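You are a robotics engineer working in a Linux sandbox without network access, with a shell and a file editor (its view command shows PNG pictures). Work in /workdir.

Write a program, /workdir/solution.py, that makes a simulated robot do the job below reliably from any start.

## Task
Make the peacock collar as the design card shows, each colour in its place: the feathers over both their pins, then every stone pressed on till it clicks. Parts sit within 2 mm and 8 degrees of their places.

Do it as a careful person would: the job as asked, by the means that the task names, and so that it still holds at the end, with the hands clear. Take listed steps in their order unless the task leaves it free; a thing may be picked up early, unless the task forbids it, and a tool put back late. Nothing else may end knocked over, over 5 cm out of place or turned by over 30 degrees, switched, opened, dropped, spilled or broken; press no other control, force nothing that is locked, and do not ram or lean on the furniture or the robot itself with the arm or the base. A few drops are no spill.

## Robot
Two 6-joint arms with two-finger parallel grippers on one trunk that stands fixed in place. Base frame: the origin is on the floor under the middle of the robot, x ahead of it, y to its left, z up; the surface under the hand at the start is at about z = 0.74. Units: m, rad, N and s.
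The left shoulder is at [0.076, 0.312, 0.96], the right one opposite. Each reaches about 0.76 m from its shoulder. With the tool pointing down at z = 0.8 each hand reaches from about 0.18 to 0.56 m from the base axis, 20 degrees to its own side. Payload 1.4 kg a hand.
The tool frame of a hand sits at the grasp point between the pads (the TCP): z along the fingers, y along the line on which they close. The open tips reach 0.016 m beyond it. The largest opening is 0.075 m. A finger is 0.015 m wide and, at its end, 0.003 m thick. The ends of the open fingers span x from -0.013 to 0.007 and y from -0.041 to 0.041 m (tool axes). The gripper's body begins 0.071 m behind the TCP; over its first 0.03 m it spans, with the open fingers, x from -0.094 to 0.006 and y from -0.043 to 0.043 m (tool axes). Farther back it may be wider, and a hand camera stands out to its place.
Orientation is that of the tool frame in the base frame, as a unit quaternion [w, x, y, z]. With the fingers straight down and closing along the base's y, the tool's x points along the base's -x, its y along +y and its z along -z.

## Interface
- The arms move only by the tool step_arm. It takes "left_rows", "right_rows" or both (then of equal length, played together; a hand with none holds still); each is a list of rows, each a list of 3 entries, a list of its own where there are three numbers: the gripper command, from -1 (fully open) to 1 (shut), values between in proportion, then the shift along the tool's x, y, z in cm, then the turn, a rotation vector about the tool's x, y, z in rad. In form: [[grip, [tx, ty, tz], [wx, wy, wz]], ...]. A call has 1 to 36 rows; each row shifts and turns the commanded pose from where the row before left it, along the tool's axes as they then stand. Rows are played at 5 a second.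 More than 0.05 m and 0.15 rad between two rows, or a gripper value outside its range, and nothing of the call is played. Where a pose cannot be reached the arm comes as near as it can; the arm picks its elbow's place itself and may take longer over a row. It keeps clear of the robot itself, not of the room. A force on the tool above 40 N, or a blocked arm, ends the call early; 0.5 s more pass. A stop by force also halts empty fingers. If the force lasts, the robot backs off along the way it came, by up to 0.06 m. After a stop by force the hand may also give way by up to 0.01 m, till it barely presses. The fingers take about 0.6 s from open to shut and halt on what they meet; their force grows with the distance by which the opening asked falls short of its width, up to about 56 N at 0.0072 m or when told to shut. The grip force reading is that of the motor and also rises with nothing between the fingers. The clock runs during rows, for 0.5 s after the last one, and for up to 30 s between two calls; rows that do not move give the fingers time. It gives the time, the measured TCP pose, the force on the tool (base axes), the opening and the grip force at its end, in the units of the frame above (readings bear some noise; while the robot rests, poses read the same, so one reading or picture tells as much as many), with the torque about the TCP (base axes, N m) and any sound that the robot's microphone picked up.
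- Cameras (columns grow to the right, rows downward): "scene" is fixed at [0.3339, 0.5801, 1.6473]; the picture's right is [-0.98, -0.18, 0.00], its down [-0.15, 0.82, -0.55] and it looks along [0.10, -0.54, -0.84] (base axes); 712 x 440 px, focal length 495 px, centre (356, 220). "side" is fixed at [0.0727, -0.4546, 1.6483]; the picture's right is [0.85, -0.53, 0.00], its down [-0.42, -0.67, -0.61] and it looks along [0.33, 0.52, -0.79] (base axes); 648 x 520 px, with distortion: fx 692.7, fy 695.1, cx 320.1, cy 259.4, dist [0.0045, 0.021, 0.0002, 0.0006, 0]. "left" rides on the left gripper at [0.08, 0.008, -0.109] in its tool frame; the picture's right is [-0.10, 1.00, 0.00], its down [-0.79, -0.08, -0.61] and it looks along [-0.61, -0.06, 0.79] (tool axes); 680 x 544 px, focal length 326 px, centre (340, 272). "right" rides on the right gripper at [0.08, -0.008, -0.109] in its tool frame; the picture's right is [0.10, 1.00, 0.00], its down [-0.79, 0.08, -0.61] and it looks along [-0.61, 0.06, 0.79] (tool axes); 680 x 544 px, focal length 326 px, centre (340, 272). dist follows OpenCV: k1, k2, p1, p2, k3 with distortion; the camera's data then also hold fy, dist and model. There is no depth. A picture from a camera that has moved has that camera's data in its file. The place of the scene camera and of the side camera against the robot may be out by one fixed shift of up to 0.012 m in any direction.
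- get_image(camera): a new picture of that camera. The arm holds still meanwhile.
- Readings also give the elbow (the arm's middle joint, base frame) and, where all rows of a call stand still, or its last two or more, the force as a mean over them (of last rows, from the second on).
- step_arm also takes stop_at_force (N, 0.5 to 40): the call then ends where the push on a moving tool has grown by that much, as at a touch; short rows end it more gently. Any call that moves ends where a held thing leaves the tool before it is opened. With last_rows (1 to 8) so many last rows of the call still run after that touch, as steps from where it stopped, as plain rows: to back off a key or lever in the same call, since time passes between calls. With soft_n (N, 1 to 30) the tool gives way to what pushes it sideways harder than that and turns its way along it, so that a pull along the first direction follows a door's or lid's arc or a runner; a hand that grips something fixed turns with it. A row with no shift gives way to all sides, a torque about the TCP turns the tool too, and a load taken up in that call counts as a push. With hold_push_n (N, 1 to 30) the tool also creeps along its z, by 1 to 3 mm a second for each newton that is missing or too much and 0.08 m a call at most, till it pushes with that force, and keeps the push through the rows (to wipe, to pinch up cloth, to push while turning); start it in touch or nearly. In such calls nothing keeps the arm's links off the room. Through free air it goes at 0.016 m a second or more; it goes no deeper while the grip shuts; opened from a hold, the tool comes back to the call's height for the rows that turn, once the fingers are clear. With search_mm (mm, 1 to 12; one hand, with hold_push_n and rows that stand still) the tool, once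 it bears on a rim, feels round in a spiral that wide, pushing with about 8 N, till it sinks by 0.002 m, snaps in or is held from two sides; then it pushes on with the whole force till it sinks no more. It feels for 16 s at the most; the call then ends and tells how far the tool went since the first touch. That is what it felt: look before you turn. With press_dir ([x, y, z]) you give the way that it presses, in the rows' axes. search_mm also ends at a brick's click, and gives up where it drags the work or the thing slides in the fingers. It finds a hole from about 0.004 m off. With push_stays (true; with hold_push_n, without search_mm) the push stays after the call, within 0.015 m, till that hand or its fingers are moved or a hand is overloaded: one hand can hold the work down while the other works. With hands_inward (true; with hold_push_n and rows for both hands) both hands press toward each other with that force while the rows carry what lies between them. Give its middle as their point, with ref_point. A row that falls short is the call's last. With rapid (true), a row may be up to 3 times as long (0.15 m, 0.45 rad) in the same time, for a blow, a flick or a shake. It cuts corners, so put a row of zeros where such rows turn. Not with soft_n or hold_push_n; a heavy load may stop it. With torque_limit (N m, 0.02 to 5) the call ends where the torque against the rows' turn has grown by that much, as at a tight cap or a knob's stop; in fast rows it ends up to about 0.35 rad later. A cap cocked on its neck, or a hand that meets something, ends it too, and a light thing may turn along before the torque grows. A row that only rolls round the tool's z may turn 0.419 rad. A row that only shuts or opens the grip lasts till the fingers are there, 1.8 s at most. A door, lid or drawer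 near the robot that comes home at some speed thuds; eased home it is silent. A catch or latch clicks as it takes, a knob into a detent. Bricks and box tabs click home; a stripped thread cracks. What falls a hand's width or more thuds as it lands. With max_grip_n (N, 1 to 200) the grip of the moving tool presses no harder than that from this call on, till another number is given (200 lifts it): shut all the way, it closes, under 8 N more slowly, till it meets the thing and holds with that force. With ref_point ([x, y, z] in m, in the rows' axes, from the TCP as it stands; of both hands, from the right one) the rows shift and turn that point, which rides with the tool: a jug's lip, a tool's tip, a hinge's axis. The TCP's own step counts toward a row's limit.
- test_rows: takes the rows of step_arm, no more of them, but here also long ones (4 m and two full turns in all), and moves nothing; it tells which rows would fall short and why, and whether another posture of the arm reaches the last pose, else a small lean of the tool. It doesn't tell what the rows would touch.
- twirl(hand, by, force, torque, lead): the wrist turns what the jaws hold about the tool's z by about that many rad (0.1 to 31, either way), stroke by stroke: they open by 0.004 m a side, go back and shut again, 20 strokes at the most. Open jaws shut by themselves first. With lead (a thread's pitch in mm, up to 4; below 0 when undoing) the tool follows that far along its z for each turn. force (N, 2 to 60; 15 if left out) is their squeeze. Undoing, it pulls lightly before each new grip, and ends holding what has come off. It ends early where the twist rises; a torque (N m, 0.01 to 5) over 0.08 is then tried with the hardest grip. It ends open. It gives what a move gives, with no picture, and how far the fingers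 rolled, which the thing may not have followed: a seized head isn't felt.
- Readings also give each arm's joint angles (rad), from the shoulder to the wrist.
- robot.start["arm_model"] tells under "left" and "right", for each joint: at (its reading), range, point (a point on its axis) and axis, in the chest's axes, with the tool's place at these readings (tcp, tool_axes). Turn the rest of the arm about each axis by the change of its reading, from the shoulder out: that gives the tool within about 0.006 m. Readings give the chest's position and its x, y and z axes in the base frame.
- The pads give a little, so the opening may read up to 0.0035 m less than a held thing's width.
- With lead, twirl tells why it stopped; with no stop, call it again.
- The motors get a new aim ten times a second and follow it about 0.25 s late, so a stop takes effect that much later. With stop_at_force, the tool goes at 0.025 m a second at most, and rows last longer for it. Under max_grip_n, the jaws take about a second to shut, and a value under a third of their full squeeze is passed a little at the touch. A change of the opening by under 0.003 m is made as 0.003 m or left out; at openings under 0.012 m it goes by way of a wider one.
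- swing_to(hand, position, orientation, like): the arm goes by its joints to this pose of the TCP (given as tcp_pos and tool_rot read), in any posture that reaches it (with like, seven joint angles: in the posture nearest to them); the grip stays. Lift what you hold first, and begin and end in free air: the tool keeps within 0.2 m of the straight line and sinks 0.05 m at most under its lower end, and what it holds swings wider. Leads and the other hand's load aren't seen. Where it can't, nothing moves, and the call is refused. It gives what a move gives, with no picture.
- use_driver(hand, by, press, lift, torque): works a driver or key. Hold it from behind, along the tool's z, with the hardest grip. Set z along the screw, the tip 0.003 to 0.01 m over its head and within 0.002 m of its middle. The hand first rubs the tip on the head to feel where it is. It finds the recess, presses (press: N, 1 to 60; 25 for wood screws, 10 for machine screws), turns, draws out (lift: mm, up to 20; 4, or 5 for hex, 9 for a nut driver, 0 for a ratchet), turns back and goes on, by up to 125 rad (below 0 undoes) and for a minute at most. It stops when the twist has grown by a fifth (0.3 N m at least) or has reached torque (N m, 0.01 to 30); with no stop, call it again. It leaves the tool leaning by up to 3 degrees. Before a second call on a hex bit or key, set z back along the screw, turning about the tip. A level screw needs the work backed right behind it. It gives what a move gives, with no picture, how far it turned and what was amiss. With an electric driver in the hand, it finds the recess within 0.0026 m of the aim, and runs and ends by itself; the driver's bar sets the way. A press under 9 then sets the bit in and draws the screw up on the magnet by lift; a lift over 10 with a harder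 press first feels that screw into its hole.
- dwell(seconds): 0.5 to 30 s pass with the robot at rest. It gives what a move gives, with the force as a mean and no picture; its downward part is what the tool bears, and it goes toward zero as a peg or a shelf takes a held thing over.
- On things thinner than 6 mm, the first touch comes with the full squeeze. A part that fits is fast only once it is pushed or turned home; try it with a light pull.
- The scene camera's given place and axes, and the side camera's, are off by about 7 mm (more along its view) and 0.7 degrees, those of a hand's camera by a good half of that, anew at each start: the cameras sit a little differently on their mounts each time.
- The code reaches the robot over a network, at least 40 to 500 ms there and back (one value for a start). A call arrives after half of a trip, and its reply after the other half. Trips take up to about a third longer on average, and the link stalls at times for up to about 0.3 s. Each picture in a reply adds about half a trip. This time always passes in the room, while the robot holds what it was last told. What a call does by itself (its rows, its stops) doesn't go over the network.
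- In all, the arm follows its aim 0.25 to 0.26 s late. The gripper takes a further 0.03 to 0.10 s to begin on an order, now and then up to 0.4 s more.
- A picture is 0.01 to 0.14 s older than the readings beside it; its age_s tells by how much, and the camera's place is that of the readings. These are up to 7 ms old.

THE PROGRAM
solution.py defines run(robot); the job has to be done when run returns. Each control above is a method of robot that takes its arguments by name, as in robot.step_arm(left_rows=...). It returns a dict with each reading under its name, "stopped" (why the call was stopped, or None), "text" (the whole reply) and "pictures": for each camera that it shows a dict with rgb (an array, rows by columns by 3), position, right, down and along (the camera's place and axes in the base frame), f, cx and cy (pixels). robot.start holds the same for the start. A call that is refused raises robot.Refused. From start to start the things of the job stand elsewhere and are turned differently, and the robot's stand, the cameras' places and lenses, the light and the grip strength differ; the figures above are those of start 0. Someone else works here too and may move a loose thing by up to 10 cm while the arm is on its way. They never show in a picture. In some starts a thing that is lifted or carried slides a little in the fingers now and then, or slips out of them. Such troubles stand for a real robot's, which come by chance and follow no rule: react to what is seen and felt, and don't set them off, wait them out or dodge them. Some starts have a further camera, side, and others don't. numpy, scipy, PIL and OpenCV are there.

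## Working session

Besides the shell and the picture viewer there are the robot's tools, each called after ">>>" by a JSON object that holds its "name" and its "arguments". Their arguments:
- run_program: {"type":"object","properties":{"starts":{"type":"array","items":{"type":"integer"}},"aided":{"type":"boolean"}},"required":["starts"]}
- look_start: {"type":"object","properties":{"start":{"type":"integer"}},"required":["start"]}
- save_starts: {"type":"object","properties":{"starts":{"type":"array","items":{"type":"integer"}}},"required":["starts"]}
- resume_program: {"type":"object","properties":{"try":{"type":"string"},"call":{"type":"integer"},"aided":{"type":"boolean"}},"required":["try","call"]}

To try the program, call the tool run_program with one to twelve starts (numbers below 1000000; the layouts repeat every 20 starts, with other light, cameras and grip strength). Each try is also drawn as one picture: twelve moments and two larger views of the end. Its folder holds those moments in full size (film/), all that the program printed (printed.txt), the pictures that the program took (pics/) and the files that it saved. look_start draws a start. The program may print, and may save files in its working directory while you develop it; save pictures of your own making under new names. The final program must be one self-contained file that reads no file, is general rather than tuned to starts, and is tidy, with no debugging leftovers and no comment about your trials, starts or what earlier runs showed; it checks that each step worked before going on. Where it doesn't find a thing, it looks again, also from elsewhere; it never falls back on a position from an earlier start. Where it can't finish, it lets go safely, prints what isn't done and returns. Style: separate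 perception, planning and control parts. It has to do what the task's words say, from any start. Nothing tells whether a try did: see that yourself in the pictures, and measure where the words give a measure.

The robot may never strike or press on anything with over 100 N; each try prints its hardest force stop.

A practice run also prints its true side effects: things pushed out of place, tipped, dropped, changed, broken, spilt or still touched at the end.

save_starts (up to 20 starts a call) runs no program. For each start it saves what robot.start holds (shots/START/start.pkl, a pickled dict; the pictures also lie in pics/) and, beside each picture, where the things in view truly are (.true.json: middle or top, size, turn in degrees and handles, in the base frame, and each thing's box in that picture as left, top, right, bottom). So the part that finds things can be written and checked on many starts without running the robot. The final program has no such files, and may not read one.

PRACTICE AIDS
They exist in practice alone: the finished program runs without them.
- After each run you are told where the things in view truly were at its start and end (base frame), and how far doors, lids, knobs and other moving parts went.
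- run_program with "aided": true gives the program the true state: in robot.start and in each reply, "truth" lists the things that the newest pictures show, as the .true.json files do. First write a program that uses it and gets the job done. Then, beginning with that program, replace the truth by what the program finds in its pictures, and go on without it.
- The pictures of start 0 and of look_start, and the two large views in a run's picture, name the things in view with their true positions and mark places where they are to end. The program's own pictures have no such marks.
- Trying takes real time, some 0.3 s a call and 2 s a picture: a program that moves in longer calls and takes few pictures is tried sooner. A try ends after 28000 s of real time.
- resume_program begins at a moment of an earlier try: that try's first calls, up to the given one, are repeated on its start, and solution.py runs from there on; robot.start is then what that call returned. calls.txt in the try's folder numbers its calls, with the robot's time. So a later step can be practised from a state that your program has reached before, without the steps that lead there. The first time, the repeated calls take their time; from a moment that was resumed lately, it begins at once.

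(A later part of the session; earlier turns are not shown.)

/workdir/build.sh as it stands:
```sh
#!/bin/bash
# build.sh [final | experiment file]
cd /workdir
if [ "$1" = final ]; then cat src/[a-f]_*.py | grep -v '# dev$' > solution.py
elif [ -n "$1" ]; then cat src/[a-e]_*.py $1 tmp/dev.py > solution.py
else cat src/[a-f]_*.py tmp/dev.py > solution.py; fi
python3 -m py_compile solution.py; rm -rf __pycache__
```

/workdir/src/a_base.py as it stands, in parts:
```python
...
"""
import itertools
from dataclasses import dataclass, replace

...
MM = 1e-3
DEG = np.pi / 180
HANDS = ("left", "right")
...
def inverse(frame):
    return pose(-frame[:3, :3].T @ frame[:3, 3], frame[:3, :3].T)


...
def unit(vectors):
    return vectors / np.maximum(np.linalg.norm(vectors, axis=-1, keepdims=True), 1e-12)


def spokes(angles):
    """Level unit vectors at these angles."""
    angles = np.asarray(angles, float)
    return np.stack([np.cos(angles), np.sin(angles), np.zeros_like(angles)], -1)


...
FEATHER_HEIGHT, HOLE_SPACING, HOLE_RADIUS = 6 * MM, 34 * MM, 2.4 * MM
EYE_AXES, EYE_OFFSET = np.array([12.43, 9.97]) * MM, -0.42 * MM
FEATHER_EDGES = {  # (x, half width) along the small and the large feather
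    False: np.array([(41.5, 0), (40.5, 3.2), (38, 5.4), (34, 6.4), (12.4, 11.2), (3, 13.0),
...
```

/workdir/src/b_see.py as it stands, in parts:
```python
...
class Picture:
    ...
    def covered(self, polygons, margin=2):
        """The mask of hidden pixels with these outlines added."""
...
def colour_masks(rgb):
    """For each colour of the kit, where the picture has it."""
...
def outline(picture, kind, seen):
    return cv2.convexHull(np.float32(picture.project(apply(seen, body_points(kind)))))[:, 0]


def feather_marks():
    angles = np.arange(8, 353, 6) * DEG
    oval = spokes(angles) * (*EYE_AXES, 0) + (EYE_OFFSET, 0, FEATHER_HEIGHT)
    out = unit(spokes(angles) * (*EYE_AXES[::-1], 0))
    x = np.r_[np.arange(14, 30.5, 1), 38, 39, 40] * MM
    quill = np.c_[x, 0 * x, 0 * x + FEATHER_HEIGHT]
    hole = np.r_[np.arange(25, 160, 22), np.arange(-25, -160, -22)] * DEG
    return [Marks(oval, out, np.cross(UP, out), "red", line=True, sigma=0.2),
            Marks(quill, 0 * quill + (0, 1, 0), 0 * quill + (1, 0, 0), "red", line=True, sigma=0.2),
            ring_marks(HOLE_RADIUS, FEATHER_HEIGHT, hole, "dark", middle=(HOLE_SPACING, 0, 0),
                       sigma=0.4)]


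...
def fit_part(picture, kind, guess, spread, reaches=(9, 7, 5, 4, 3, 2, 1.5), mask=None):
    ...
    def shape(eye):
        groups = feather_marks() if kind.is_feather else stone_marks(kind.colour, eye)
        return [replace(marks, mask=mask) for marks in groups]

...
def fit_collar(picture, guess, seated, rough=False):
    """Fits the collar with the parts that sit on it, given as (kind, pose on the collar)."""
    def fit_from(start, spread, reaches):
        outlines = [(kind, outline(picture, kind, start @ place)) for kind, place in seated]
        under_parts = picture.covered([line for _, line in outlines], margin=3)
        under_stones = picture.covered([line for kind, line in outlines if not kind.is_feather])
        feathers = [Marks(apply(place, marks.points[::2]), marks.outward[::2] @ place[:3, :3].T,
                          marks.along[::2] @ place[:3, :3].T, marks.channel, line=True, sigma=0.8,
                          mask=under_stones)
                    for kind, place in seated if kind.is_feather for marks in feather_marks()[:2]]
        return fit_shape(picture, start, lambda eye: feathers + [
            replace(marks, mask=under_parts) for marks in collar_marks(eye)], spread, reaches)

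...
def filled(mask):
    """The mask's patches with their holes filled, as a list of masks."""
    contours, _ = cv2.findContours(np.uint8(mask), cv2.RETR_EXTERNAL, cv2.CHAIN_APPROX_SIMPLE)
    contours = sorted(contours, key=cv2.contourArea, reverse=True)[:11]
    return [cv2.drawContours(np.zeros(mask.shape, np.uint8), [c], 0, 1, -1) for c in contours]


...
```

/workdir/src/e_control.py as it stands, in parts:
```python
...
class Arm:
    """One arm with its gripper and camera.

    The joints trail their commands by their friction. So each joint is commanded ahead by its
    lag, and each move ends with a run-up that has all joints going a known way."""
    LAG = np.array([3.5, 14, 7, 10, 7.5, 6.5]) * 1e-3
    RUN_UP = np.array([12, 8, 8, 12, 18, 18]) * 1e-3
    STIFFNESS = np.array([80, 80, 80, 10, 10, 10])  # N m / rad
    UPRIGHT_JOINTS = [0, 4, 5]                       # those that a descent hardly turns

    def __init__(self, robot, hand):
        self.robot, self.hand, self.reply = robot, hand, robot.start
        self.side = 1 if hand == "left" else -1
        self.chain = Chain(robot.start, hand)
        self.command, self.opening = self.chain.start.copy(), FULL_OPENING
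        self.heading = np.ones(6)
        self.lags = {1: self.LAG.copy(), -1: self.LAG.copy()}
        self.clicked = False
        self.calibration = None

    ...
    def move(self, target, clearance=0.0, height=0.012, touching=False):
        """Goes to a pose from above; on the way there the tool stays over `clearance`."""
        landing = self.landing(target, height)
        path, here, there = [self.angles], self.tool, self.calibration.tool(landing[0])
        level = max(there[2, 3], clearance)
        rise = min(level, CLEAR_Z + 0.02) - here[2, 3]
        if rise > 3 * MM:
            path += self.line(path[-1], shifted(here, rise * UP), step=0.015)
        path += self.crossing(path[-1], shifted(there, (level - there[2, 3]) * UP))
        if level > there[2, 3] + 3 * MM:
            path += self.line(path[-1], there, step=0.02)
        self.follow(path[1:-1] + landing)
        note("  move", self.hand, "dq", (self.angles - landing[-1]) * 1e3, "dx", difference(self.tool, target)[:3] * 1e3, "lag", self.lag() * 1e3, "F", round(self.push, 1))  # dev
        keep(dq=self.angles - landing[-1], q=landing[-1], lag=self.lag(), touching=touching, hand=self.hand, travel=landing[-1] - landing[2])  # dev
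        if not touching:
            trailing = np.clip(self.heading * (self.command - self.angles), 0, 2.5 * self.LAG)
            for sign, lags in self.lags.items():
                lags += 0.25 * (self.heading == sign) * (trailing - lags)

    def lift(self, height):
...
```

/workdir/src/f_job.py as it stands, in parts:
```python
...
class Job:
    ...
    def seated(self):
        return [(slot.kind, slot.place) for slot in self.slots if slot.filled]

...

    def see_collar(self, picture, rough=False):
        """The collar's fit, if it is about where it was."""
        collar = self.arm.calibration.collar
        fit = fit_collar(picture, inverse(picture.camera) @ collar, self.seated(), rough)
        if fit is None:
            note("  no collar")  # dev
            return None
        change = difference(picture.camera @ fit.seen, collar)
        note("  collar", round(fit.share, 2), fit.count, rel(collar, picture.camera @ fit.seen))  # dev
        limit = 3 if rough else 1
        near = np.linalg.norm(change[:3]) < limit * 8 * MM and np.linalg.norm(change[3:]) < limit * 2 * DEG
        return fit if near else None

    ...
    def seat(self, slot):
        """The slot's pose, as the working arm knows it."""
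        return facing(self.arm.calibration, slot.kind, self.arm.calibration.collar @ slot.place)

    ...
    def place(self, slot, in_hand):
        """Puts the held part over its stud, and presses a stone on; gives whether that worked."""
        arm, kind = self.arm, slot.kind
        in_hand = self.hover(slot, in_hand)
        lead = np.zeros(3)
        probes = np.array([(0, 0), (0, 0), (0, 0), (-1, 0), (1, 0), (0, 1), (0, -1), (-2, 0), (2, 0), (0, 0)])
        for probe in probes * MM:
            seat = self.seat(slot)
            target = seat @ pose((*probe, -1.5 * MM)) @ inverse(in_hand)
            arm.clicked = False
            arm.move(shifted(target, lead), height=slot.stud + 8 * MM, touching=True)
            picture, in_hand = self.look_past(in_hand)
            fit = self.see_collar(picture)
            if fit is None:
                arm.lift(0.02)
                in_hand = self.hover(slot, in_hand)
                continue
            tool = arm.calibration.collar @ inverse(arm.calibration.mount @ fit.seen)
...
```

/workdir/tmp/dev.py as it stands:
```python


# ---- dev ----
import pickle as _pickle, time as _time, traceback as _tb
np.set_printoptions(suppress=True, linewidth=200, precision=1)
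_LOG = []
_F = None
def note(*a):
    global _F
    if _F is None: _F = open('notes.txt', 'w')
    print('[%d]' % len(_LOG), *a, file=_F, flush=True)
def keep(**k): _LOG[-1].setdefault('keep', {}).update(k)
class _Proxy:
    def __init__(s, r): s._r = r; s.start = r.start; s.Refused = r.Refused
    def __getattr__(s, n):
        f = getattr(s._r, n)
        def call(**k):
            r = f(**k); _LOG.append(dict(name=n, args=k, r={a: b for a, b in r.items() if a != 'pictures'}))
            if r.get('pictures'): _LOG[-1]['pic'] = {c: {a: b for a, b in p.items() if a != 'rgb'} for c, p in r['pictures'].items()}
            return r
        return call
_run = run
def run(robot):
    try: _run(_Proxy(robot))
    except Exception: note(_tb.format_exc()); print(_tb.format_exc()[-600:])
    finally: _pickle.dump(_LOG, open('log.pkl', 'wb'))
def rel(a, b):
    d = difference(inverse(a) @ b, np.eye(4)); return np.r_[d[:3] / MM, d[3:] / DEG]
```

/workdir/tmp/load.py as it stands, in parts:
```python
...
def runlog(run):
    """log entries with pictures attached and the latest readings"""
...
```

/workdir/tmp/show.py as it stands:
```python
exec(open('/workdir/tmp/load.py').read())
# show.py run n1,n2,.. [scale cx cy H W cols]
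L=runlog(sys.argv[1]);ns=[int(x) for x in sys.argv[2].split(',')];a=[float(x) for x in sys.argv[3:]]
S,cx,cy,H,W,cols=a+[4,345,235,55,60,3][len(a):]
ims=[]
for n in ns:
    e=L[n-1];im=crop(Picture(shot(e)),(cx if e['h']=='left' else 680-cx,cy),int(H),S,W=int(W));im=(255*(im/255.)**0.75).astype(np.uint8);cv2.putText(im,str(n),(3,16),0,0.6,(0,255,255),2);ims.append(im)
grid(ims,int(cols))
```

View /workdir/tmp/a.png

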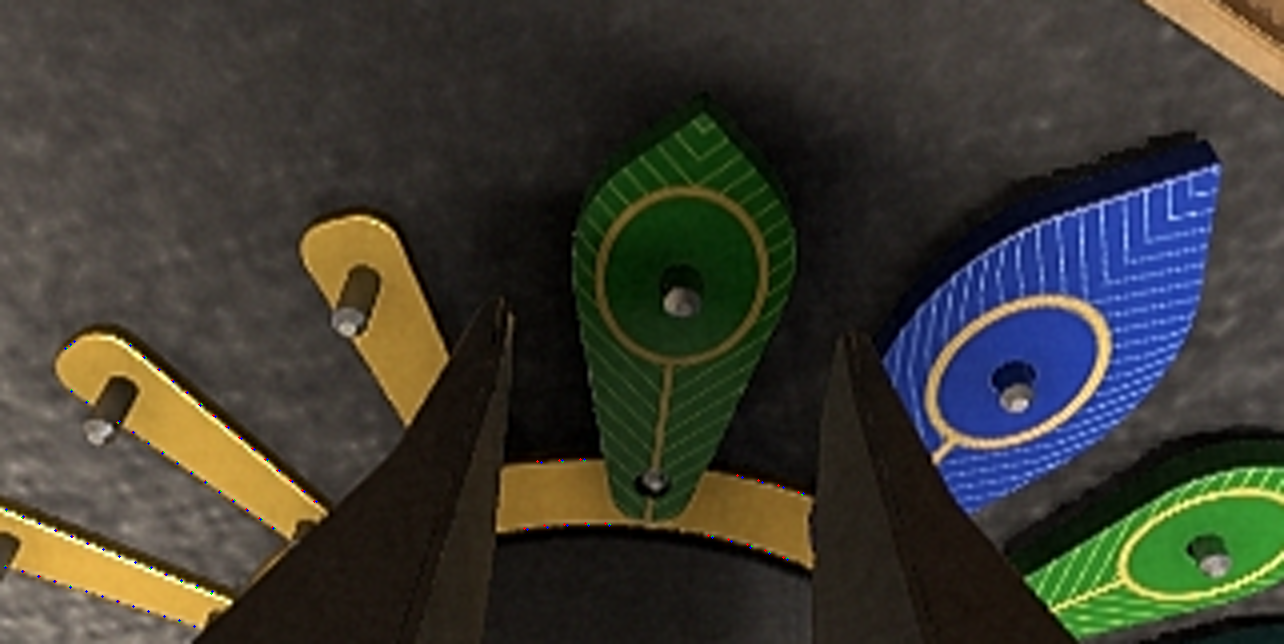

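```bash
cd /workdir; awk -F'[][]' '$2>=354 && $2<=372' runs/011_start3/notes.txt | cut -c1-200; cat > tmp/x.py <<'E'
exec(open('/workdir/tmp/load.py').read())
L=runlog('011')
for h in HANDS:
    K=[e['keep'] for e in L if 'keep' in e and 'dq' in e['keep'] and e['keep']['hand']==h and not e['keep']['touching']]
    for j in range(6):
        for s in (1,-1):
            T=np.array([(s*(k['lag'][j]-k['dq'][j])*1e3,abs(k['travel'][j])*1e3) for k in K if np.sign(k['lag'][j])==s])
            if len(T): print(h,j,s,len(T),'trail pct',np.percentile(T[:,0],[0,10,25,50,75,90,100]).round(1))
E
python3 tmp/x.py
```

```text
[354]   collar 0.98 240 [ 0.2 -0.3  1.6 -0.3  0.2 -0.1]
[354]   sits? green stone on ray 5 1.0 59 [ 0.1  0.3 -0.  -0.4 -1.   5.7]
[354]    -> True
[354] == left teal stone on the band's left stud try 1 from [318.  382.7 756. ]
[355]   move left dq [-4.4 -5.2  1.6  2.9  0.2 -3. ] dx [-0.9  1.1  1.1] lag [  4.4  18.1   4.5 -16.3   5.3   6.2] F 0.9
[356]     teal stone 1.0 59 [315.4 383.7 757.4   0.1   0.1   7.4]
[357]   move left dq [ 0.  -7.1  4.5 -1.   1.4 -1.1] dx [-0.5  0.1  1.1] lag [  5.5  19.4   4.1 -17.    5.3   6.9] F 1.2
[358]   before grip 1.0 59 [-0.   0.6  1.3] [-0.4 -0.3 -0.2 -0.1  0.2 -0. ]
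[359]   move left dq [ 0.9 -3.4 -3.6  7.5 -0.7 -2.2] dx [ 0.4 -0.1  1.5] lag [  5.5  21.1   3.1 -16.8   4.9   7.2] F 0.9
[360]   before grip 1.0 59 [-0.1  0.3  1.7] [ 0.3 -0.5 -0.2  0.1  0.4 -0.2]
[361]   move left dq [ 2.3 -2.8  1.7 -1.4  3.2  5.1] dx [ 0.2 -0.3  0.4] lag [  5.2  22.    4.  -18.6   5.1   7.8] F 0.1
[362]   before grip 0.95 56 [-0.5 -0.3  0.7] [ 0.5  0.  -0.2  0.   0.3 -0.2]
[363]   width 0.0146 59.9 [1.3 0.  0.6 0.  0.  0. ]
[365]   move left dq [ 1.7  1.4 -2.7 -2.6 -1.6  2.7] dx [ 0.6 -1.6 -0.1] lag [  4.7  22.7   3.6 -18.3   4.3   6.5] F 0.9
[366]   held (0.88, 30, array([ 0.3, -0.2, -0.3,  0. , -1.1,  0. ])) (0.91, 32, array([ 1.3, -0.2, -1.4,  0. , -1.7, -0. ]))
[366]   collar 0.93 180 [-0.2  0.6 -1.1  0.1  0.2  0. ]
[367]   move left dq [ -0.8 -11.2  -4.5  24.6   1.7   1.6] dx [-1.8  1.6  6.1] lag [  4.3  22.4   4.2 -17.7   4.7   5.8] F 4.2
[368]   held (0.86, 30, array([ 0.5,  0.1, -0.4, -0. , -0.8,  0. ])) (0.89, 31, array([ 1.9,  0. , -2.1, -0. , -2.2, -0. ]))
[368]   collar 0.91 182 [ 0.4 -0.2  0.2  0.1 -0.  -0. ]
[368]   PART-SLOT [-2.5  0.6  3.9  0.  -0.3  0.2] probe [0. 0.] lead [0. 0. 0.]
[369]   move left dq [  0.3  -3.8 -11.   14.4  -0.7  -1.3] dx [ 0.8 -0.7  4.2] lag [  4.3  22.4   4.2 -17.7   4.7   5.8] F 4.5
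[370]   held (0.77, 27, array([ 0.2, -0. , -0.3,  0. , -0.3, -0. ])) (0.77, 27, array([ 1.2, -0.1, -1.6,  0. , -1.1, -0. ]))
[370]   collar 0.89 164 [-0.8 -0.5 -0.2 -0.   0.1 -0.2]
[370]   PART-SLOT [ 2.9  0.3  2.6  0.  -0.4  0.1] probe [0. 0.] lead [ 1.1 -0.9  0. ]
[371]   press 12 [1.0, -0.9, 8.0] [ -2.   3.   9. -11.   2.   2.] [-0.4  1.4 -3.3]
[372]   HEARD snap
[372]   press 18 [-0.7, -0.8, 14.4] [ -2.   5.  14. -20.   2.   2.] [-0.3  1.4 -5.4]
left 0 1 44 trail pct [-0.8  0.8  1.8  3.2  4.5  5.9 13. ]
left 1 1 43 trail pct [ 5.2 12.3 14.6 17.6 19.7 22.6 26.5]
left 1 -1 1 trail pct [17.3 17.3 17.3 17.3 17.3 17.3 17.3]
left 2 1 44 trail pct [-2.3  1.4  3.6  6.3  9.4 11.7 19.6]
left 3 -1 44 trail pct [ 8.4  9.4 12.7 15.9 19.2 21.2 24.2]
left 4 1 44 trail pct [ 1.9  3.6  4.7  5.8  7.3  8.7 10. ]
left 5 1 44 trail pct [ 0.3  1.6  2.7  4.5  7.7  8.9 11.5]
right 0 1 42 trail pct [-3.1 -0.4  2.   3.4  4.9  6.2  7.7]
right 1 1 40 trail pct [ 8.8 11.3 13.2 15.2 18.4 19.7 22.4]
right 1 -1 2 trail pct [10.  11.  12.5 15.  17.5 19.  20. ]
right 2 1 42 trail pct [-1.6  2.8  4.9  9.2 11.  13.1 16.9]
right 3 -1 42 trail pct [ 3.7  7.1  8.6 12.7 15.5 18.4 20.5]
right 4 1 42 trail pct [ 3.2  6.1  7.2  8.5 11.1 11.6 14.7]
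right 5 1 42 trail pct [ 1.   3.6  4.8  6.9  9.  10.4 12.5]
```

```bash
cd /workdir; python3 tmp/show.py 011 362,366,368,370,259,261 5 345 225 45 42 3
```

```text
(no output)
```

View /workdir/tmp/a.png

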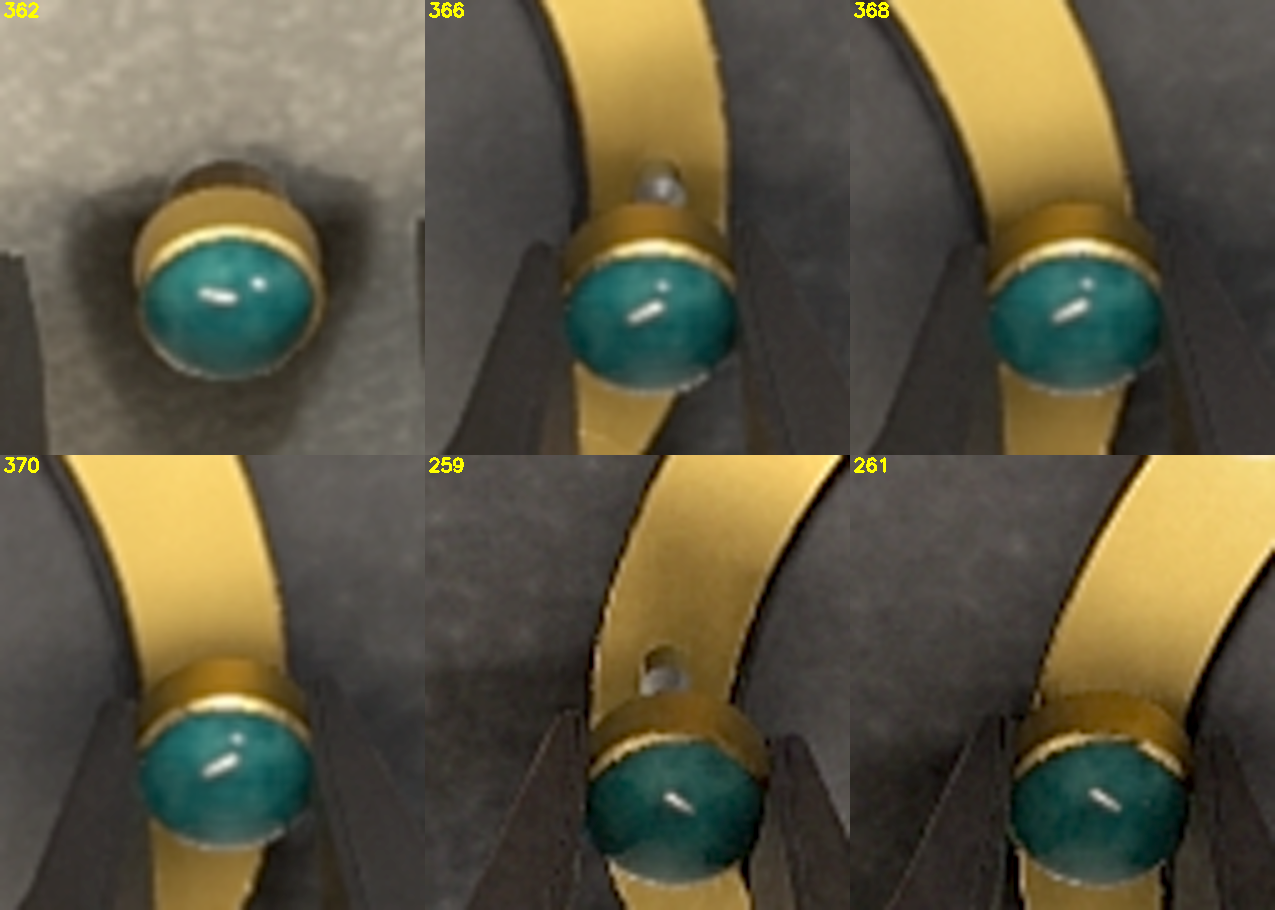

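```bash
cd /workdir; python3 - <<'E'
import re
def sub(f,a,b,n=1):
    s=open(f).read(); assert s.count(a)>=1,(f,a); open(f,'w').write(s.replace(a,b) if n==0 else s.replace(a,b,n))
sub('src/a_base.py','EYE_AXES, EYE_OFFSET = np.array([12.43, 9.97]) * MM, -0.42 * MM\n',
'''EYE_OVALS = {  # middle (x) and half axes of the gold oval on the small and the large feather
    False: np.array([-0.42, 12.44, 9.97]) * MM, True: np.array([-0.55, 12.33, 9.80]) * MM}
''')
sub('src/b_see.py','''def feather_marks():
    angles = np.arange(8, 353, 6) * DEG
    oval = spokes(angles) * (*EYE_AXES, 0) + (EYE_OFFSET, 0, FEATHER_HEIGHT)
    out = unit(spokes(angles) * (*EYE_AXES[::-1], 0))
''','''def feather_marks(kind):
    angles = np.arange(8, 353, 6) * DEG
    middle, along, across = EYE_OVALS[kind.large]
    oval = spokes(angles) * (along, across, 0) + (middle, 0, FEATHER_HEIGHT)
    out = unit(spokes(angles) * (across, along, 0))
''')
sub('src/b_see.py','groups = feather_marks() if','groups = feather_marks(kind) if')
sub('src/b_see.py','for marks in feather_marks()[:2]]','for marks in feather_marks(kind)[:2]]')
sub('src/e_control.py','''        self.lags = {1: self.LAG.copy(), -1: self.LAG.copy()}
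''','''        self.lags = {1: self.LAG.copy(), -1: self.LAG.copy()}
        self.landings = {1: np.zeros(6), -1: np.zeros(6)}  # how often each lag was measured
''')
sub('src/e_control.py','LAG = np.array([3.5, 14, 7, 10, 7.5, 6.5]) * 1e-3','LAG = np.array([3.5, 16, 7.5, 13, 7, 6]) * 1e-3')
sub('src/e_control.py','''            trailing = np.clip(self.heading * (self.command - self.angles), 0, 2.5 * self.LAG)
            for sign, lags in self.lags.items():
                lags += 0.25 * (self.heading == sign) * (trailing - lags)
''','''            self.learn_lags()

    def learn_lags(self):
        trailing = self.heading * (self.command - self.angles)
        for sign, lags in self.lags.items():
            self.landings[sign] += self.heading == sign
            gain = (self.heading == sign) / np.minimum(2 + self.landings[sign], 8)
            lags += gain * np.clip(trailing - lags, -0.008, 0.008)
''')
sub('src/f_job.py','''        seat = self.seat(slot)
        fit = self.see_collar(picture)
        camera =''','''        seat = self.seat(slot)
        fit = self.see_collar(picture, also=slot)
        camera =''')
sub('src/f_job.py','''    def see_collar(self, picture, rough=False):''','''    def see_collar(self, picture, rough=False, also=None):''')
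sub('src/f_job.py','''        fit = fit_collar(picture, inverse(picture.camera) @ collar, self.seated(), rough)
''','''        if also:
            picture = copy.copy(picture)
            picture.hidden = picture.covered(
                [outline(picture, also.kind, inverse(picture.camera) @ self.seat(also))], margin=5)
        fit = fit_collar(picture, inverse(picture.camera) @ collar, self.seated(), rough)
''')
sub('src/a_base.py','import itertools\n','import copy\nimport itertools\n')
E
grep -n "def read_design" -A14 src/b_see.py | head -20; cat tmp/t3.py
```

```text
449:def read_design(picture):
450-    """The kinds that the card shows on the rays (feathers, then stones) and on the band, each in
451-    the order of the collar's angles; None if the drawing is not clear in this picture."""
452-    brightness = picture.rgb.min(-1)
453-    paper = (brightness > 0.7 * np.percentile(brightness, 97)) & (picture.hidden == 0)
454-    card = cv2.dilate(filled(cv2.morphologyEx(np.uint8(paper), cv2.MORPH_CLOSE,
455-                                              np.ones((9, 9), np.uint8)))[0], None)
456-    inked = np.any(list(colour_masks(picture.rgb).values()), 0) & (card > 0)
457-    patches = filled(cv2.morphologyEx(np.uint8(inked), cv2.MORPH_CLOSE, np.ones((3, 3), np.uint8)))
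458-    patches = [np.argwhere(patch)[:, ::-1] for patch in patches]
459-    if len(patches) < 11 or not all(picture.shows(patch, border=2).all() for patch in patches):
460-        return None
461-    middles = np.array([patch.mean(0) for patch in patches])
462-    turn = np.arctan2(*(middles - middles.mean(0))[:, ::-1].T)
463-    opening = np.arctan2(*(middles[9:].mean(0) - middles.mean(0))[::-1])
exec(open('/workdir/tmp/load.py').read())
for run,ns in(('008',(11,13)),('009',(11,)),('010',(11,))):
    L=runlog(run)
    for n in ns:
        pic=Picture(shot(L[n-1]));d=read_design(pic);print(run,n,d and [str(k) for k in d])
```

```bash
cd /workdir; python3 tmp/show.py 008 11,13 0.9 340 272 271 339 2
```

```text
(no output)
```

View /workdir/tmp/a.png

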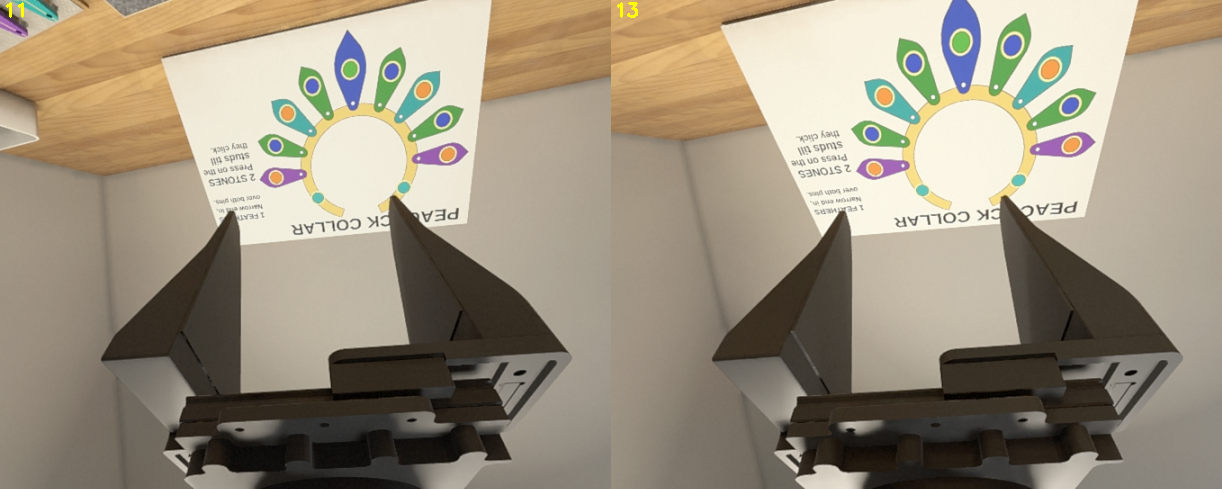

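```bash
cd /workdir; cat > tmp/ed.py <<'E'
def sub(f,a,b):
    f='/workdir/src/'+[x for x in __import__('os').listdir('/workdir/src') if x.startswith(f)][0]
    s=open(f).read(); assert s.count(a)==1,(f,s.count(a),a); open(f,'w').write(s.replace(a,b))
E
python3 - <<'E'
exec(open('/workdir/tmp/ed.py').read())
sub('b','''    card = cv2.dilate(filled(cv2.morphologyEx(np.uint8(paper), cv2.MORPH_CLOSE,
                                              np.ones((9, 9), np.uint8)))[0], None)
    inked = np.any(list(colour_masks(picture.rgb).values()), 0) & (card > 0)
''','''    card = filled(cv2.morphologyEx(np.uint8(paper), cv2.MORPH_CLOSE, np.ones((9, 9), np.uint8)))[0]
    cv2.fillConvexPoly(card, cv2.convexHull(cv2.findNonZero(card)), 1)
    inked = np.any(list(colour_masks(picture.rgb).values()), 0) & (card > 0)
    inked &= cv2.erode(picture.hidden, None) == 0
''')
E
python3 tmp/t3.py | cut -c1-150; ./build.sh
```

```text
008 11 ['purple feather', 'green feather', 'teal feather', 'green feather', 'large blue feather', 'green feather', 'teal feather', 'green feather', 'p
008 13 None
009 11 ['purple feather', 'green feather', 'teal feather', 'green feather', 'large blue feather', 'green feather', 'teal feather', 'green feather', 'p
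010 11 ['purple feather', 'green feather', 'teal feather', 'green feather', 'large blue feather', 'green feather', 'teal feather', 'green feather', 'p
```

>>> {"name": "run_program", "arguments": {"starts": [0,1,2,4,5,12], "aided": true}}

```text
start 0: the program ran to its end; ended at 353 s after 250 calls; force stops 0; side effects: collar stone10 is still touched; picture: runs/012_start0/film.png
truly, at the start (base frame, m): large feather drop middle [0.383, -0.164, 0.758], turned 178.0 degrees; feather drop middle [0.551, 0.279, 0.758], turned -180.0 degrees; feather drop middle [0.523, -0.267, 0.758], turned 178.0 degrees; feather drop middle [0.551, 0.384, 0.758], turned -180.0 degrees; feather drop middle [0.527, -0.162, 0.758], turned 178.0 degrees; feather drop middle [0.551, 0.228, 0.758], turned -180.0 degrees; feather drop middle [0.521, -0.318, 0.758], turned 178.0 degrees; feather drop middle [0.551, 0.333, 0.758], turned -180.0 degrees; feather drop middle [0.525, -0.213, 0.758], turned 178.0 degrees; snap stone middle [0.455, 0.28, 0.76], turned 90.0 degrees; snap stone middle [0.4, 0.23, 0.76], turned 90.0 degrees; snap stone middle [0.427, -0.261, 0.76], turned 88.0 degrees; snap stone middle [0.4, 0.325, 0.76], turned 90.0 degrees; snap stone middle [0.37, -0.309, 0.76], turned 88.0 degrees; snap stone middle [0.455, 0.23, 0.76], turned 90.0 degrees; snap stone middle [0.373, -0.214, 0.76], turned 88.0 degrees
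truly, at the end (base frame, m): large feather drop middle [0.395, 0.035, 0.762], turned -179.0 degrees; feather drop middle [0.462, 0.126, 0.762], turned 112.0 degrees; feather drop middle [0.411, -0.005, 0.762], turned -155.0 degrees; feather drop middle [0.431, 0.106, 0.762], turned 135.0 degrees; feather drop middle [0.433, -0.036, 0.762], turned -133.0 degrees; feather drop middle [0.409, 0.075, 0.762], turned 156.0 degrees; feather drop middle [0.464, -0.056, 0.762], turned -111.0 degrees; feather drop middle [0.498, 0.134, 0.762], turned 91.0 degrees; feather drop middle [0.501, -0.063, 0.762], turned -89.0 degrees; snap stone middle [0.455, 0.28, 0.76], turned 90.0 degrees; snap stone middle [0.4, 0.23, 0.76], turned 90.0 degrees; snap stone middle [0.461, -0.065, 0.771], turned 112.0 degrees; snap stone middle [0.4, 0.325, 0.76], turned 90.0 degrees; snap stone middle [0.426, -0.043, 0.771], turned 126.0 degrees; snap stone middle [0.455, 0.23, 0.76], turned 90.0 degrees; snap stone middle [0.402, -0.009, 0.772], turned 114.0 degrees
Stopped, as the right hand does not reach [ 0.5 -0.   0.8].
~~~^^^^^^^^^^^^^^^^^^^^^^^^^^^^^^^^^^^^^^^^^^^^^^^^
  File "solution.py", line 925, in line
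    path.append(self.solve(pose(frame[:3, 3] + part * change[:3],
                ~~~~~~~~~~^^^^^^^^^^^^^^^^^^^^^^^^^^^^^^^^^^^^^^^
                                rotation(part * change[3:]) @ frame[:3, :3]), path[-1]))
                                ^^^^^^^^^^^^^^^^^^^^^^^^^^^^^^^^^^^^^^^^^^^^^^^^^^^^^^^
  File "solution.py", line 916, in solve
    raise Unreachable(f"the {self.hand} hand does not reach {target[:3, 3].round(3)}")
<run_path>.Unreachable: the right hand does not reach [ 0.5 -0.   0.8]

start 1: the program ran to its end; ended at 714 s after 459 calls; force stops 0; side effects: none; picture: runs/012_start1/film.png
truly, at the start (base frame, m): large feather drop middle [0.386, -0.218, 0.758], turned -178.0 degrees; feather drop middle [0.52, 0.237, 0.758], turned -180.0 degrees; feather drop middle [0.532, -0.311, 0.758], turned -178.0 degrees; feather drop middle [0.52, 0.342, 0.758], turned -180.0 degrees; feather drop middle [0.529, -0.206, 0.758], turned -178.0 degrees; feather drop middle [0.52, 0.186, 0.758], turned -180.0 degrees; feather drop middle [0.534, -0.362, 0.758], turned -178.0 degrees; feather drop middle [0.52, 0.291, 0.758], turned -180.0 degrees; feather drop middle [0.531, -0.257, 0.758], turned -178.0 degrees; snap stone middle [0.423, 0.239, 0.76], turned 90.0 degrees; snap stone middle [0.368, 0.189, 0.76], turned 90.0 degrees; snap stone middle [0.436, -0.312, 0.76], turned 92.0 degrees; snap stone middle [0.368, 0.284, 0.76], turned 90.0 degrees; snap stone middle [0.382, -0.363, 0.76], turned 92.0 degrees; snap stone middle [0.423, 0.189, 0.76], turned 90.0 degrees; snap stone middle [0.38, -0.268, 0.76], turned 92.0 degrees
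truly, at the end (base frame, m): large feather drop middle [0.394, -0.019, 0.762], turned -178.0 degrees; feather drop middle [0.459, 0.074, 0.762], turned 113.0 degrees; feather drop middle [0.411, -0.059, 0.762], turned -155.0 degrees; feather drop middle [0.429, 0.053, 0.762], turned 136.0 degrees; feather drop middle [0.434, -0.089, 0.762], turned -131.0 degrees; feather drop middle [0.408, 0.021, 0.762], turned 157.0 degrees; feather drop middle [0.466, -0.109, 0.762], turned -109.0 degrees; feather drop middle [0.496, 0.082, 0.762], turned 92.0 degrees; feather drop middle [0.503, -0.115, 0.762], turned -87.0 degrees; snap stone middle [0.392, -0.02, 0.771], turned 55.0 degrees; snap stone middle [0.4, 0.025, 0.771], turned 71.0 degrees; snap stone middle [0.463, -0.117, 0.771], turned 119.0 degrees; snap stone middle [0.422, 0.059, 0.771], turned 60.0 degrees; snap stone middle [0.427, -0.096, 0.771], turned 133.0 degrees; snap stone middle [0.456, 0.083, 0.771], turned 78.0 degrees; snap stone middle [0.403, -0.063, 0.771], turned 122.0 degrees
Not done: teal feather on ray 3, orange stone on ray 3, teal stone on the band's left stud

start 2: the program ran to its end; ended at 647 s after 429 calls; force stops 0; side effects: none; picture: runs/012_start2/film.png
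truly, at the start (base frame, m): large feather drop middle [0.398, -0.227, 0.758], turned -179.0 degrees; feather drop middle [0.556, 0.261, 0.758], turned -177.0 degrees; feather drop middle [0.543, -0.321, 0.758], turned -179.0 degrees; feather drop middle [0.55, 0.366, 0.758], turned -177.0 degrees; feather drop middle [0.541, -0.216, 0.758], turned -179.0 degrees; feather drop middle [0.558, 0.211, 0.758], turned -177.0 degrees; feather drop middle [0.544, -0.372, 0.758], turned -179.0 degrees; feather drop middle [0.553, 0.315, 0.758], turned -177.0 degrees; feather drop middle [0.542, -0.267, 0.758], turned -179.0 degrees; snap stone middle [0.459, 0.259, 0.76], turned 93.0 degrees; snap stone middle [0.407, 0.206, 0.76], turned 93.0 degrees; snap stone middle [0.446, -0.321, 0.76], turned 91.0 degrees; snap stone middle [0.402, 0.301, 0.76], turned 93.0 degrees; snap stone middle [0.392, -0.372, 0.76], turned 91.0 degrees; snap stone middle [0.462, 0.209, 0.76], turned 93.0 degrees; snap stone middle [0.391, -0.277, 0.76], turned 91.0 degrees
truly, at the end (base frame, m): large feather drop middle [0.395, -0.015, 0.762], turned 179.0 degrees; feather drop middle [0.463, 0.077, 0.762], turned 114.0 degrees; feather drop middle [0.411, -0.055, 0.762], turned -157.0 degrees; feather drop middle [0.431, 0.056, 0.762], turned 135.0 degrees; feather drop middle [0.432, -0.086, 0.762], turned -135.0 degrees; feather drop middle [0.41, 0.025, 0.762], turned 157.0 degrees; feather drop middle [0.464, -0.106, 0.762], turned -112.0 degrees; feather drop middle [0.499, 0.084, 0.762], turned 91.0 degrees; feather drop middle [0.501, -0.113, 0.762], turned -90.0 degrees; snap stone middle [0.392, -0.015, 0.771], turned 54.0 degrees; snap stone middle [0.401, 0.029, 0.771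], turned 69.0 degrees; snap stone middle [0.46, -0.115, 0.771], turned 121.0 degrees; snap stone middle [0.425, 0.063, 0.771], turned 58.0 degrees; snap stone middle [0.426, -0.093, 0.771], turned 137.0 degrees; snap stone middle [0.459, 0.085, 0.771], turned 77.0 degrees; snap stone middle [0.402, -0.059, 0.771], turned 125.0 degrees
Not done: teal stone on the band's left stud

start 4: the program ran to its end; ended at 598 s after 413 calls; force stops 0; side effects: none; picture: runs/012_start4/film.png
truly, at the start (base frame, m): large feather drop middle [0.323, -0.281, 0.758], turned 177.0 degrees; feather drop middle [0.467, 0.18, 0.758], turned -179.0 degrees; feather drop middle [0.462, -0.384, 0.758], turned 177.0 degrees; feather drop middle [0.465, 0.285, 0.758], turned -179.0 degrees; feather drop middle [0.467, -0.279, 0.758], turned 177.0 degrees; feather drop middle [0.468, 0.129, 0.758], turned -179.0 degrees; feather drop middle [0.459, -0.435, 0.758], turned 177.0 degrees; feather drop middle [0.466, 0.234, 0.758], turned -179.0 degrees; feather drop middle [0.464, -0.33, 0.758], turned 177.0 degrees; snap stone middle [0.371, 0.181, 0.76], turned 91.0 degrees; snap stone middle [0.317, 0.129, 0.76], turned 91.0 degrees; snap stone middle [0.366, -0.378, 0.76], turned 87.0 degrees; snap stone middle [0.315, 0.224, 0.76], turned 91.0 degrees; snap stone middle [0.308, -0.425, 0.76], turned 87.0 degrees; snap stone middle [0.372, 0.131, 0.76], turned 91.0 degrees; snap stone middle [0.313, -0.33, 0.76], turned 87.0 degrees
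truly, at the end (base frame, m): large feather drop middle [0.294, -0.065, 0.762], turned 180.0 degrees; feather drop middle [0.363, 0.026, 0.762], turned 111.0 degrees; feather drop middle [0.31, -0.105, 0.762], turned -156.0 degrees; feather drop middle [0.331, 0.006, 0.762], turned 134.0 degrees; feather drop middle [0.332, -0.136, 0.762], turned -135.0 degrees; feather drop middle [0.31, -0.025, 0.762], turned 155.0 degrees; feather drop middle [0.363, -0.157, 0.762], turned -113.0 degrees; feather drop middle [0.4, 0.034, 0.762], turned 91.0 degrees; feather drop middle [0.4, -0.164, 0.762], turned -90.0 degrees; snap stone middle [0.292, -0.065, 0.771], turned 54.0 degrees; snap stone middle [0.301, -0.021, 0.771], turned 71.0 degrees; snap stone middle [0.359, -0.165, 0.771], turned 122.0 degrees; snap stone middle [0.325, 0.013, 0.771], turned 58.0 degrees; snap stone middle [0.325, -0.143, 0.771], turned 143.0 degrees; snap stone middle [0.359, 0.035, 0.771], turned 77.0 degrees; snap stone middle [0.301, -0.109, 0.771], turned 131.0 degrees
The collar is finished.

start 5: the program ran to its end; ended at 109 s after 57 calls; force stops 0; side effects: none; picture: runs/012_start5/film.png
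truly, at the start (base frame, m): large feather drop middle [0.31, -0.273, 0.758], turned -179.0 degrees; feather drop middle [0.463, 0.184, 0.758], turned 177.0 degrees; feather drop middle [0.455, -0.367, 0.758], turned -179.0 degrees; feather drop middle [0.469, 0.289, 0.758], turned 177.0 degrees; feather drop middle [0.453, -0.262, 0.758], turned -179.0 degrees; feather drop middle [0.461, 0.133, 0.758], turned 177.0 degrees; feather drop middle [0.456, -0.418, 0.758], turned -179.0 degrees; feather drop middle [0.466, 0.238, 0.758], turned 177.0 degrees; feather drop middle [0.454, -0.313, 0.758], turned -179.0 degrees; snap stone middle [0.367, 0.191, 0.76], turned 87.0 degrees; snap stone middle [0.31, 0.144, 0.76], turned 87.0 degrees; snap stone middle [0.359, -0.367, 0.76], turned 91.0 degrees; snap stone middle [0.315, 0.239, 0.76], turned 87.0 degrees; snap stone middle [0.305, -0.418, 0.76], turned 91.0 degrees; snap stone middle [0.365, 0.141, 0.76], turned 87.0 degrees; snap stone middle [0.303, -0.323, 0.76], turned 91.0 degrees
truly, at the end (base frame, m): large feather drop middle [0.31, -0.273, 0.758], turned -179.0 degrees; feather drop middle [0.463, 0.184, 0.758], turned 177.0 degrees; feather drop middle [0.455, -0.367, 0.758], turned -179.0 degrees; feather drop middle [0.469, 0.289, 0.758], turned 177.0 degrees; feather drop middle [0.453, -0.262, 0.758], turned -179.0 degrees; feather drop middle [0.461, 0.133, 0.758], turned 177.0 degrees; feather drop middle [0.456, -0.418, 0.758], turned -179.0 degrees; feather drop middle [0.393, 0.033, 0.768], turned 91.0 degrees; feather drop middle [0.454, -0.313, 0.758], turned -179.0 degrees; snap stone middle [0.367, 0.191, 0.76], turned 87.0 degrees; snap stone middle [0.31, 0.144, 0.76], turned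 87.0 degrees; snap stone middle [0.359, -0.367, 0.76], turned 91.0 degrees; snap stone middle [0.315, 0.239, 0.76], turned 87.0 degrees; snap stone middle [0.305, -0.418, 0.76], turned 91.0 degrees; snap stone middle [0.365, 0.141, 0.76], turned 87.0 degrees; snap stone middle [0.303, -0.323, 0.76], turned 91.0 degrees
Stopped, as the purple feather on ray 1 does not go on.
Not done: purple feather on ray 1, green feather on ray 2, teal feather on ray 3, green feather on ray 4, large blue feather on ray 5, green feather on ray 6, teal feather on ray 7, green feather on ray 8, purple feather on ray 9, orange stone on ray 1, blue stone on ray 2, orange stone on ray 3, blue stone on ray 4, green stone on ray 5, blue stone on ray 6, orange stone on ray 7, blue stone on ray 8, orange stone on ray 9, teal stone on the band's left stud, teal stone on the band's right stud

start 12: the program ran to its end; ended at 37 s after 18 calls; force stops 0; side effects: none; picture: runs/012_start12/film.png
truly, at the start (base frame, m): large feather drop middle [0.475, -0.267, 0.758], turned 179.0 degrees; feather drop middle [0.569, 0.213, 0.758], turned -178.0 degrees; feather drop middle [0.617, -0.366, 0.758], turned 179.0 degrees; feather drop middle [0.565, 0.318, 0.758], turned -178.0 degrees; feather drop middle [0.618, -0.261, 0.758], turned 179.0 degrees; feather drop middle [0.571, 0.162, 0.758], turned -178.0 degrees; feather drop middle [0.616, -0.417, 0.758], turned 179.0 degrees; feather drop middle [0.567, 0.267, 0.758], turned -178.0 degrees; feather drop middle [0.617, -0.312, 0.758], turned 179.0 degrees; snap stone middle [0.472, 0.211, 0.76], turned 92.0 degrees; snap stone middle [0.419, 0.159, 0.76], turned 92.0 degrees; snap stone middle [0.52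, -0.362, 0.76], turned 89.0 degrees; snap stone middle [0.416, 0.254, 0.76], turned 92.0 degrees; snap stone middle [0.465, -0.411, 0.76], turned 89.0 degrees; snap stone middle [0.474, 0.161, 0.76], turned 92.0 degrees; snap stone middle [0.466, -0.316, 0.76], turned 89.0 degrees
truly, at the end (base frame, m): large feather drop middle [0.475, -0.267, 0.758], turned 179.0 degrees; feather drop middle [0.569, 0.213, 0.758], turned -178.0 degrees; feather drop middle [0.617, -0.366, 0.758], turned 179.0 degrees; feather drop middle [0.565, 0.318, 0.758], turned -178.0 degrees; feather drop middle [0.618, -0.261, 0.758], turned 179.0 degrees; feather drop middle [0.571, 0.162, 0.758], turned -178.0 degrees; feather drop middle [0.616, -0.417, 0.758], turned 179.0 degrees; feather drop middle [0.567, 0.267, 0.758], turned -178.0 degrees; feather drop middle [0.617, -0.312, 0.758], turned 179.0 degrees; snap stone middle [0.472, 0.211, 0.76], turned 92.0 degrees; snap stone middle [0.419, 0.159, 0.76], turned 92.0 degrees; snap stone middle [0.52, -0.362, 0.76], turned 89.0 degrees; snap stone middle [0.416, 0.254, 0.76], turned 92.0 degrees; snap stone middle [0.465, -0.411, 0.76], turned 89.0 degrees; snap stone middle [0.474, 0.161, 0.76], turned 92.0 degrees; snap stone middle [0.466, -0.316, 0.76], turned 89.0 degrees
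Stopped, as the design card cannot be read.
Not done: the whole collar
```

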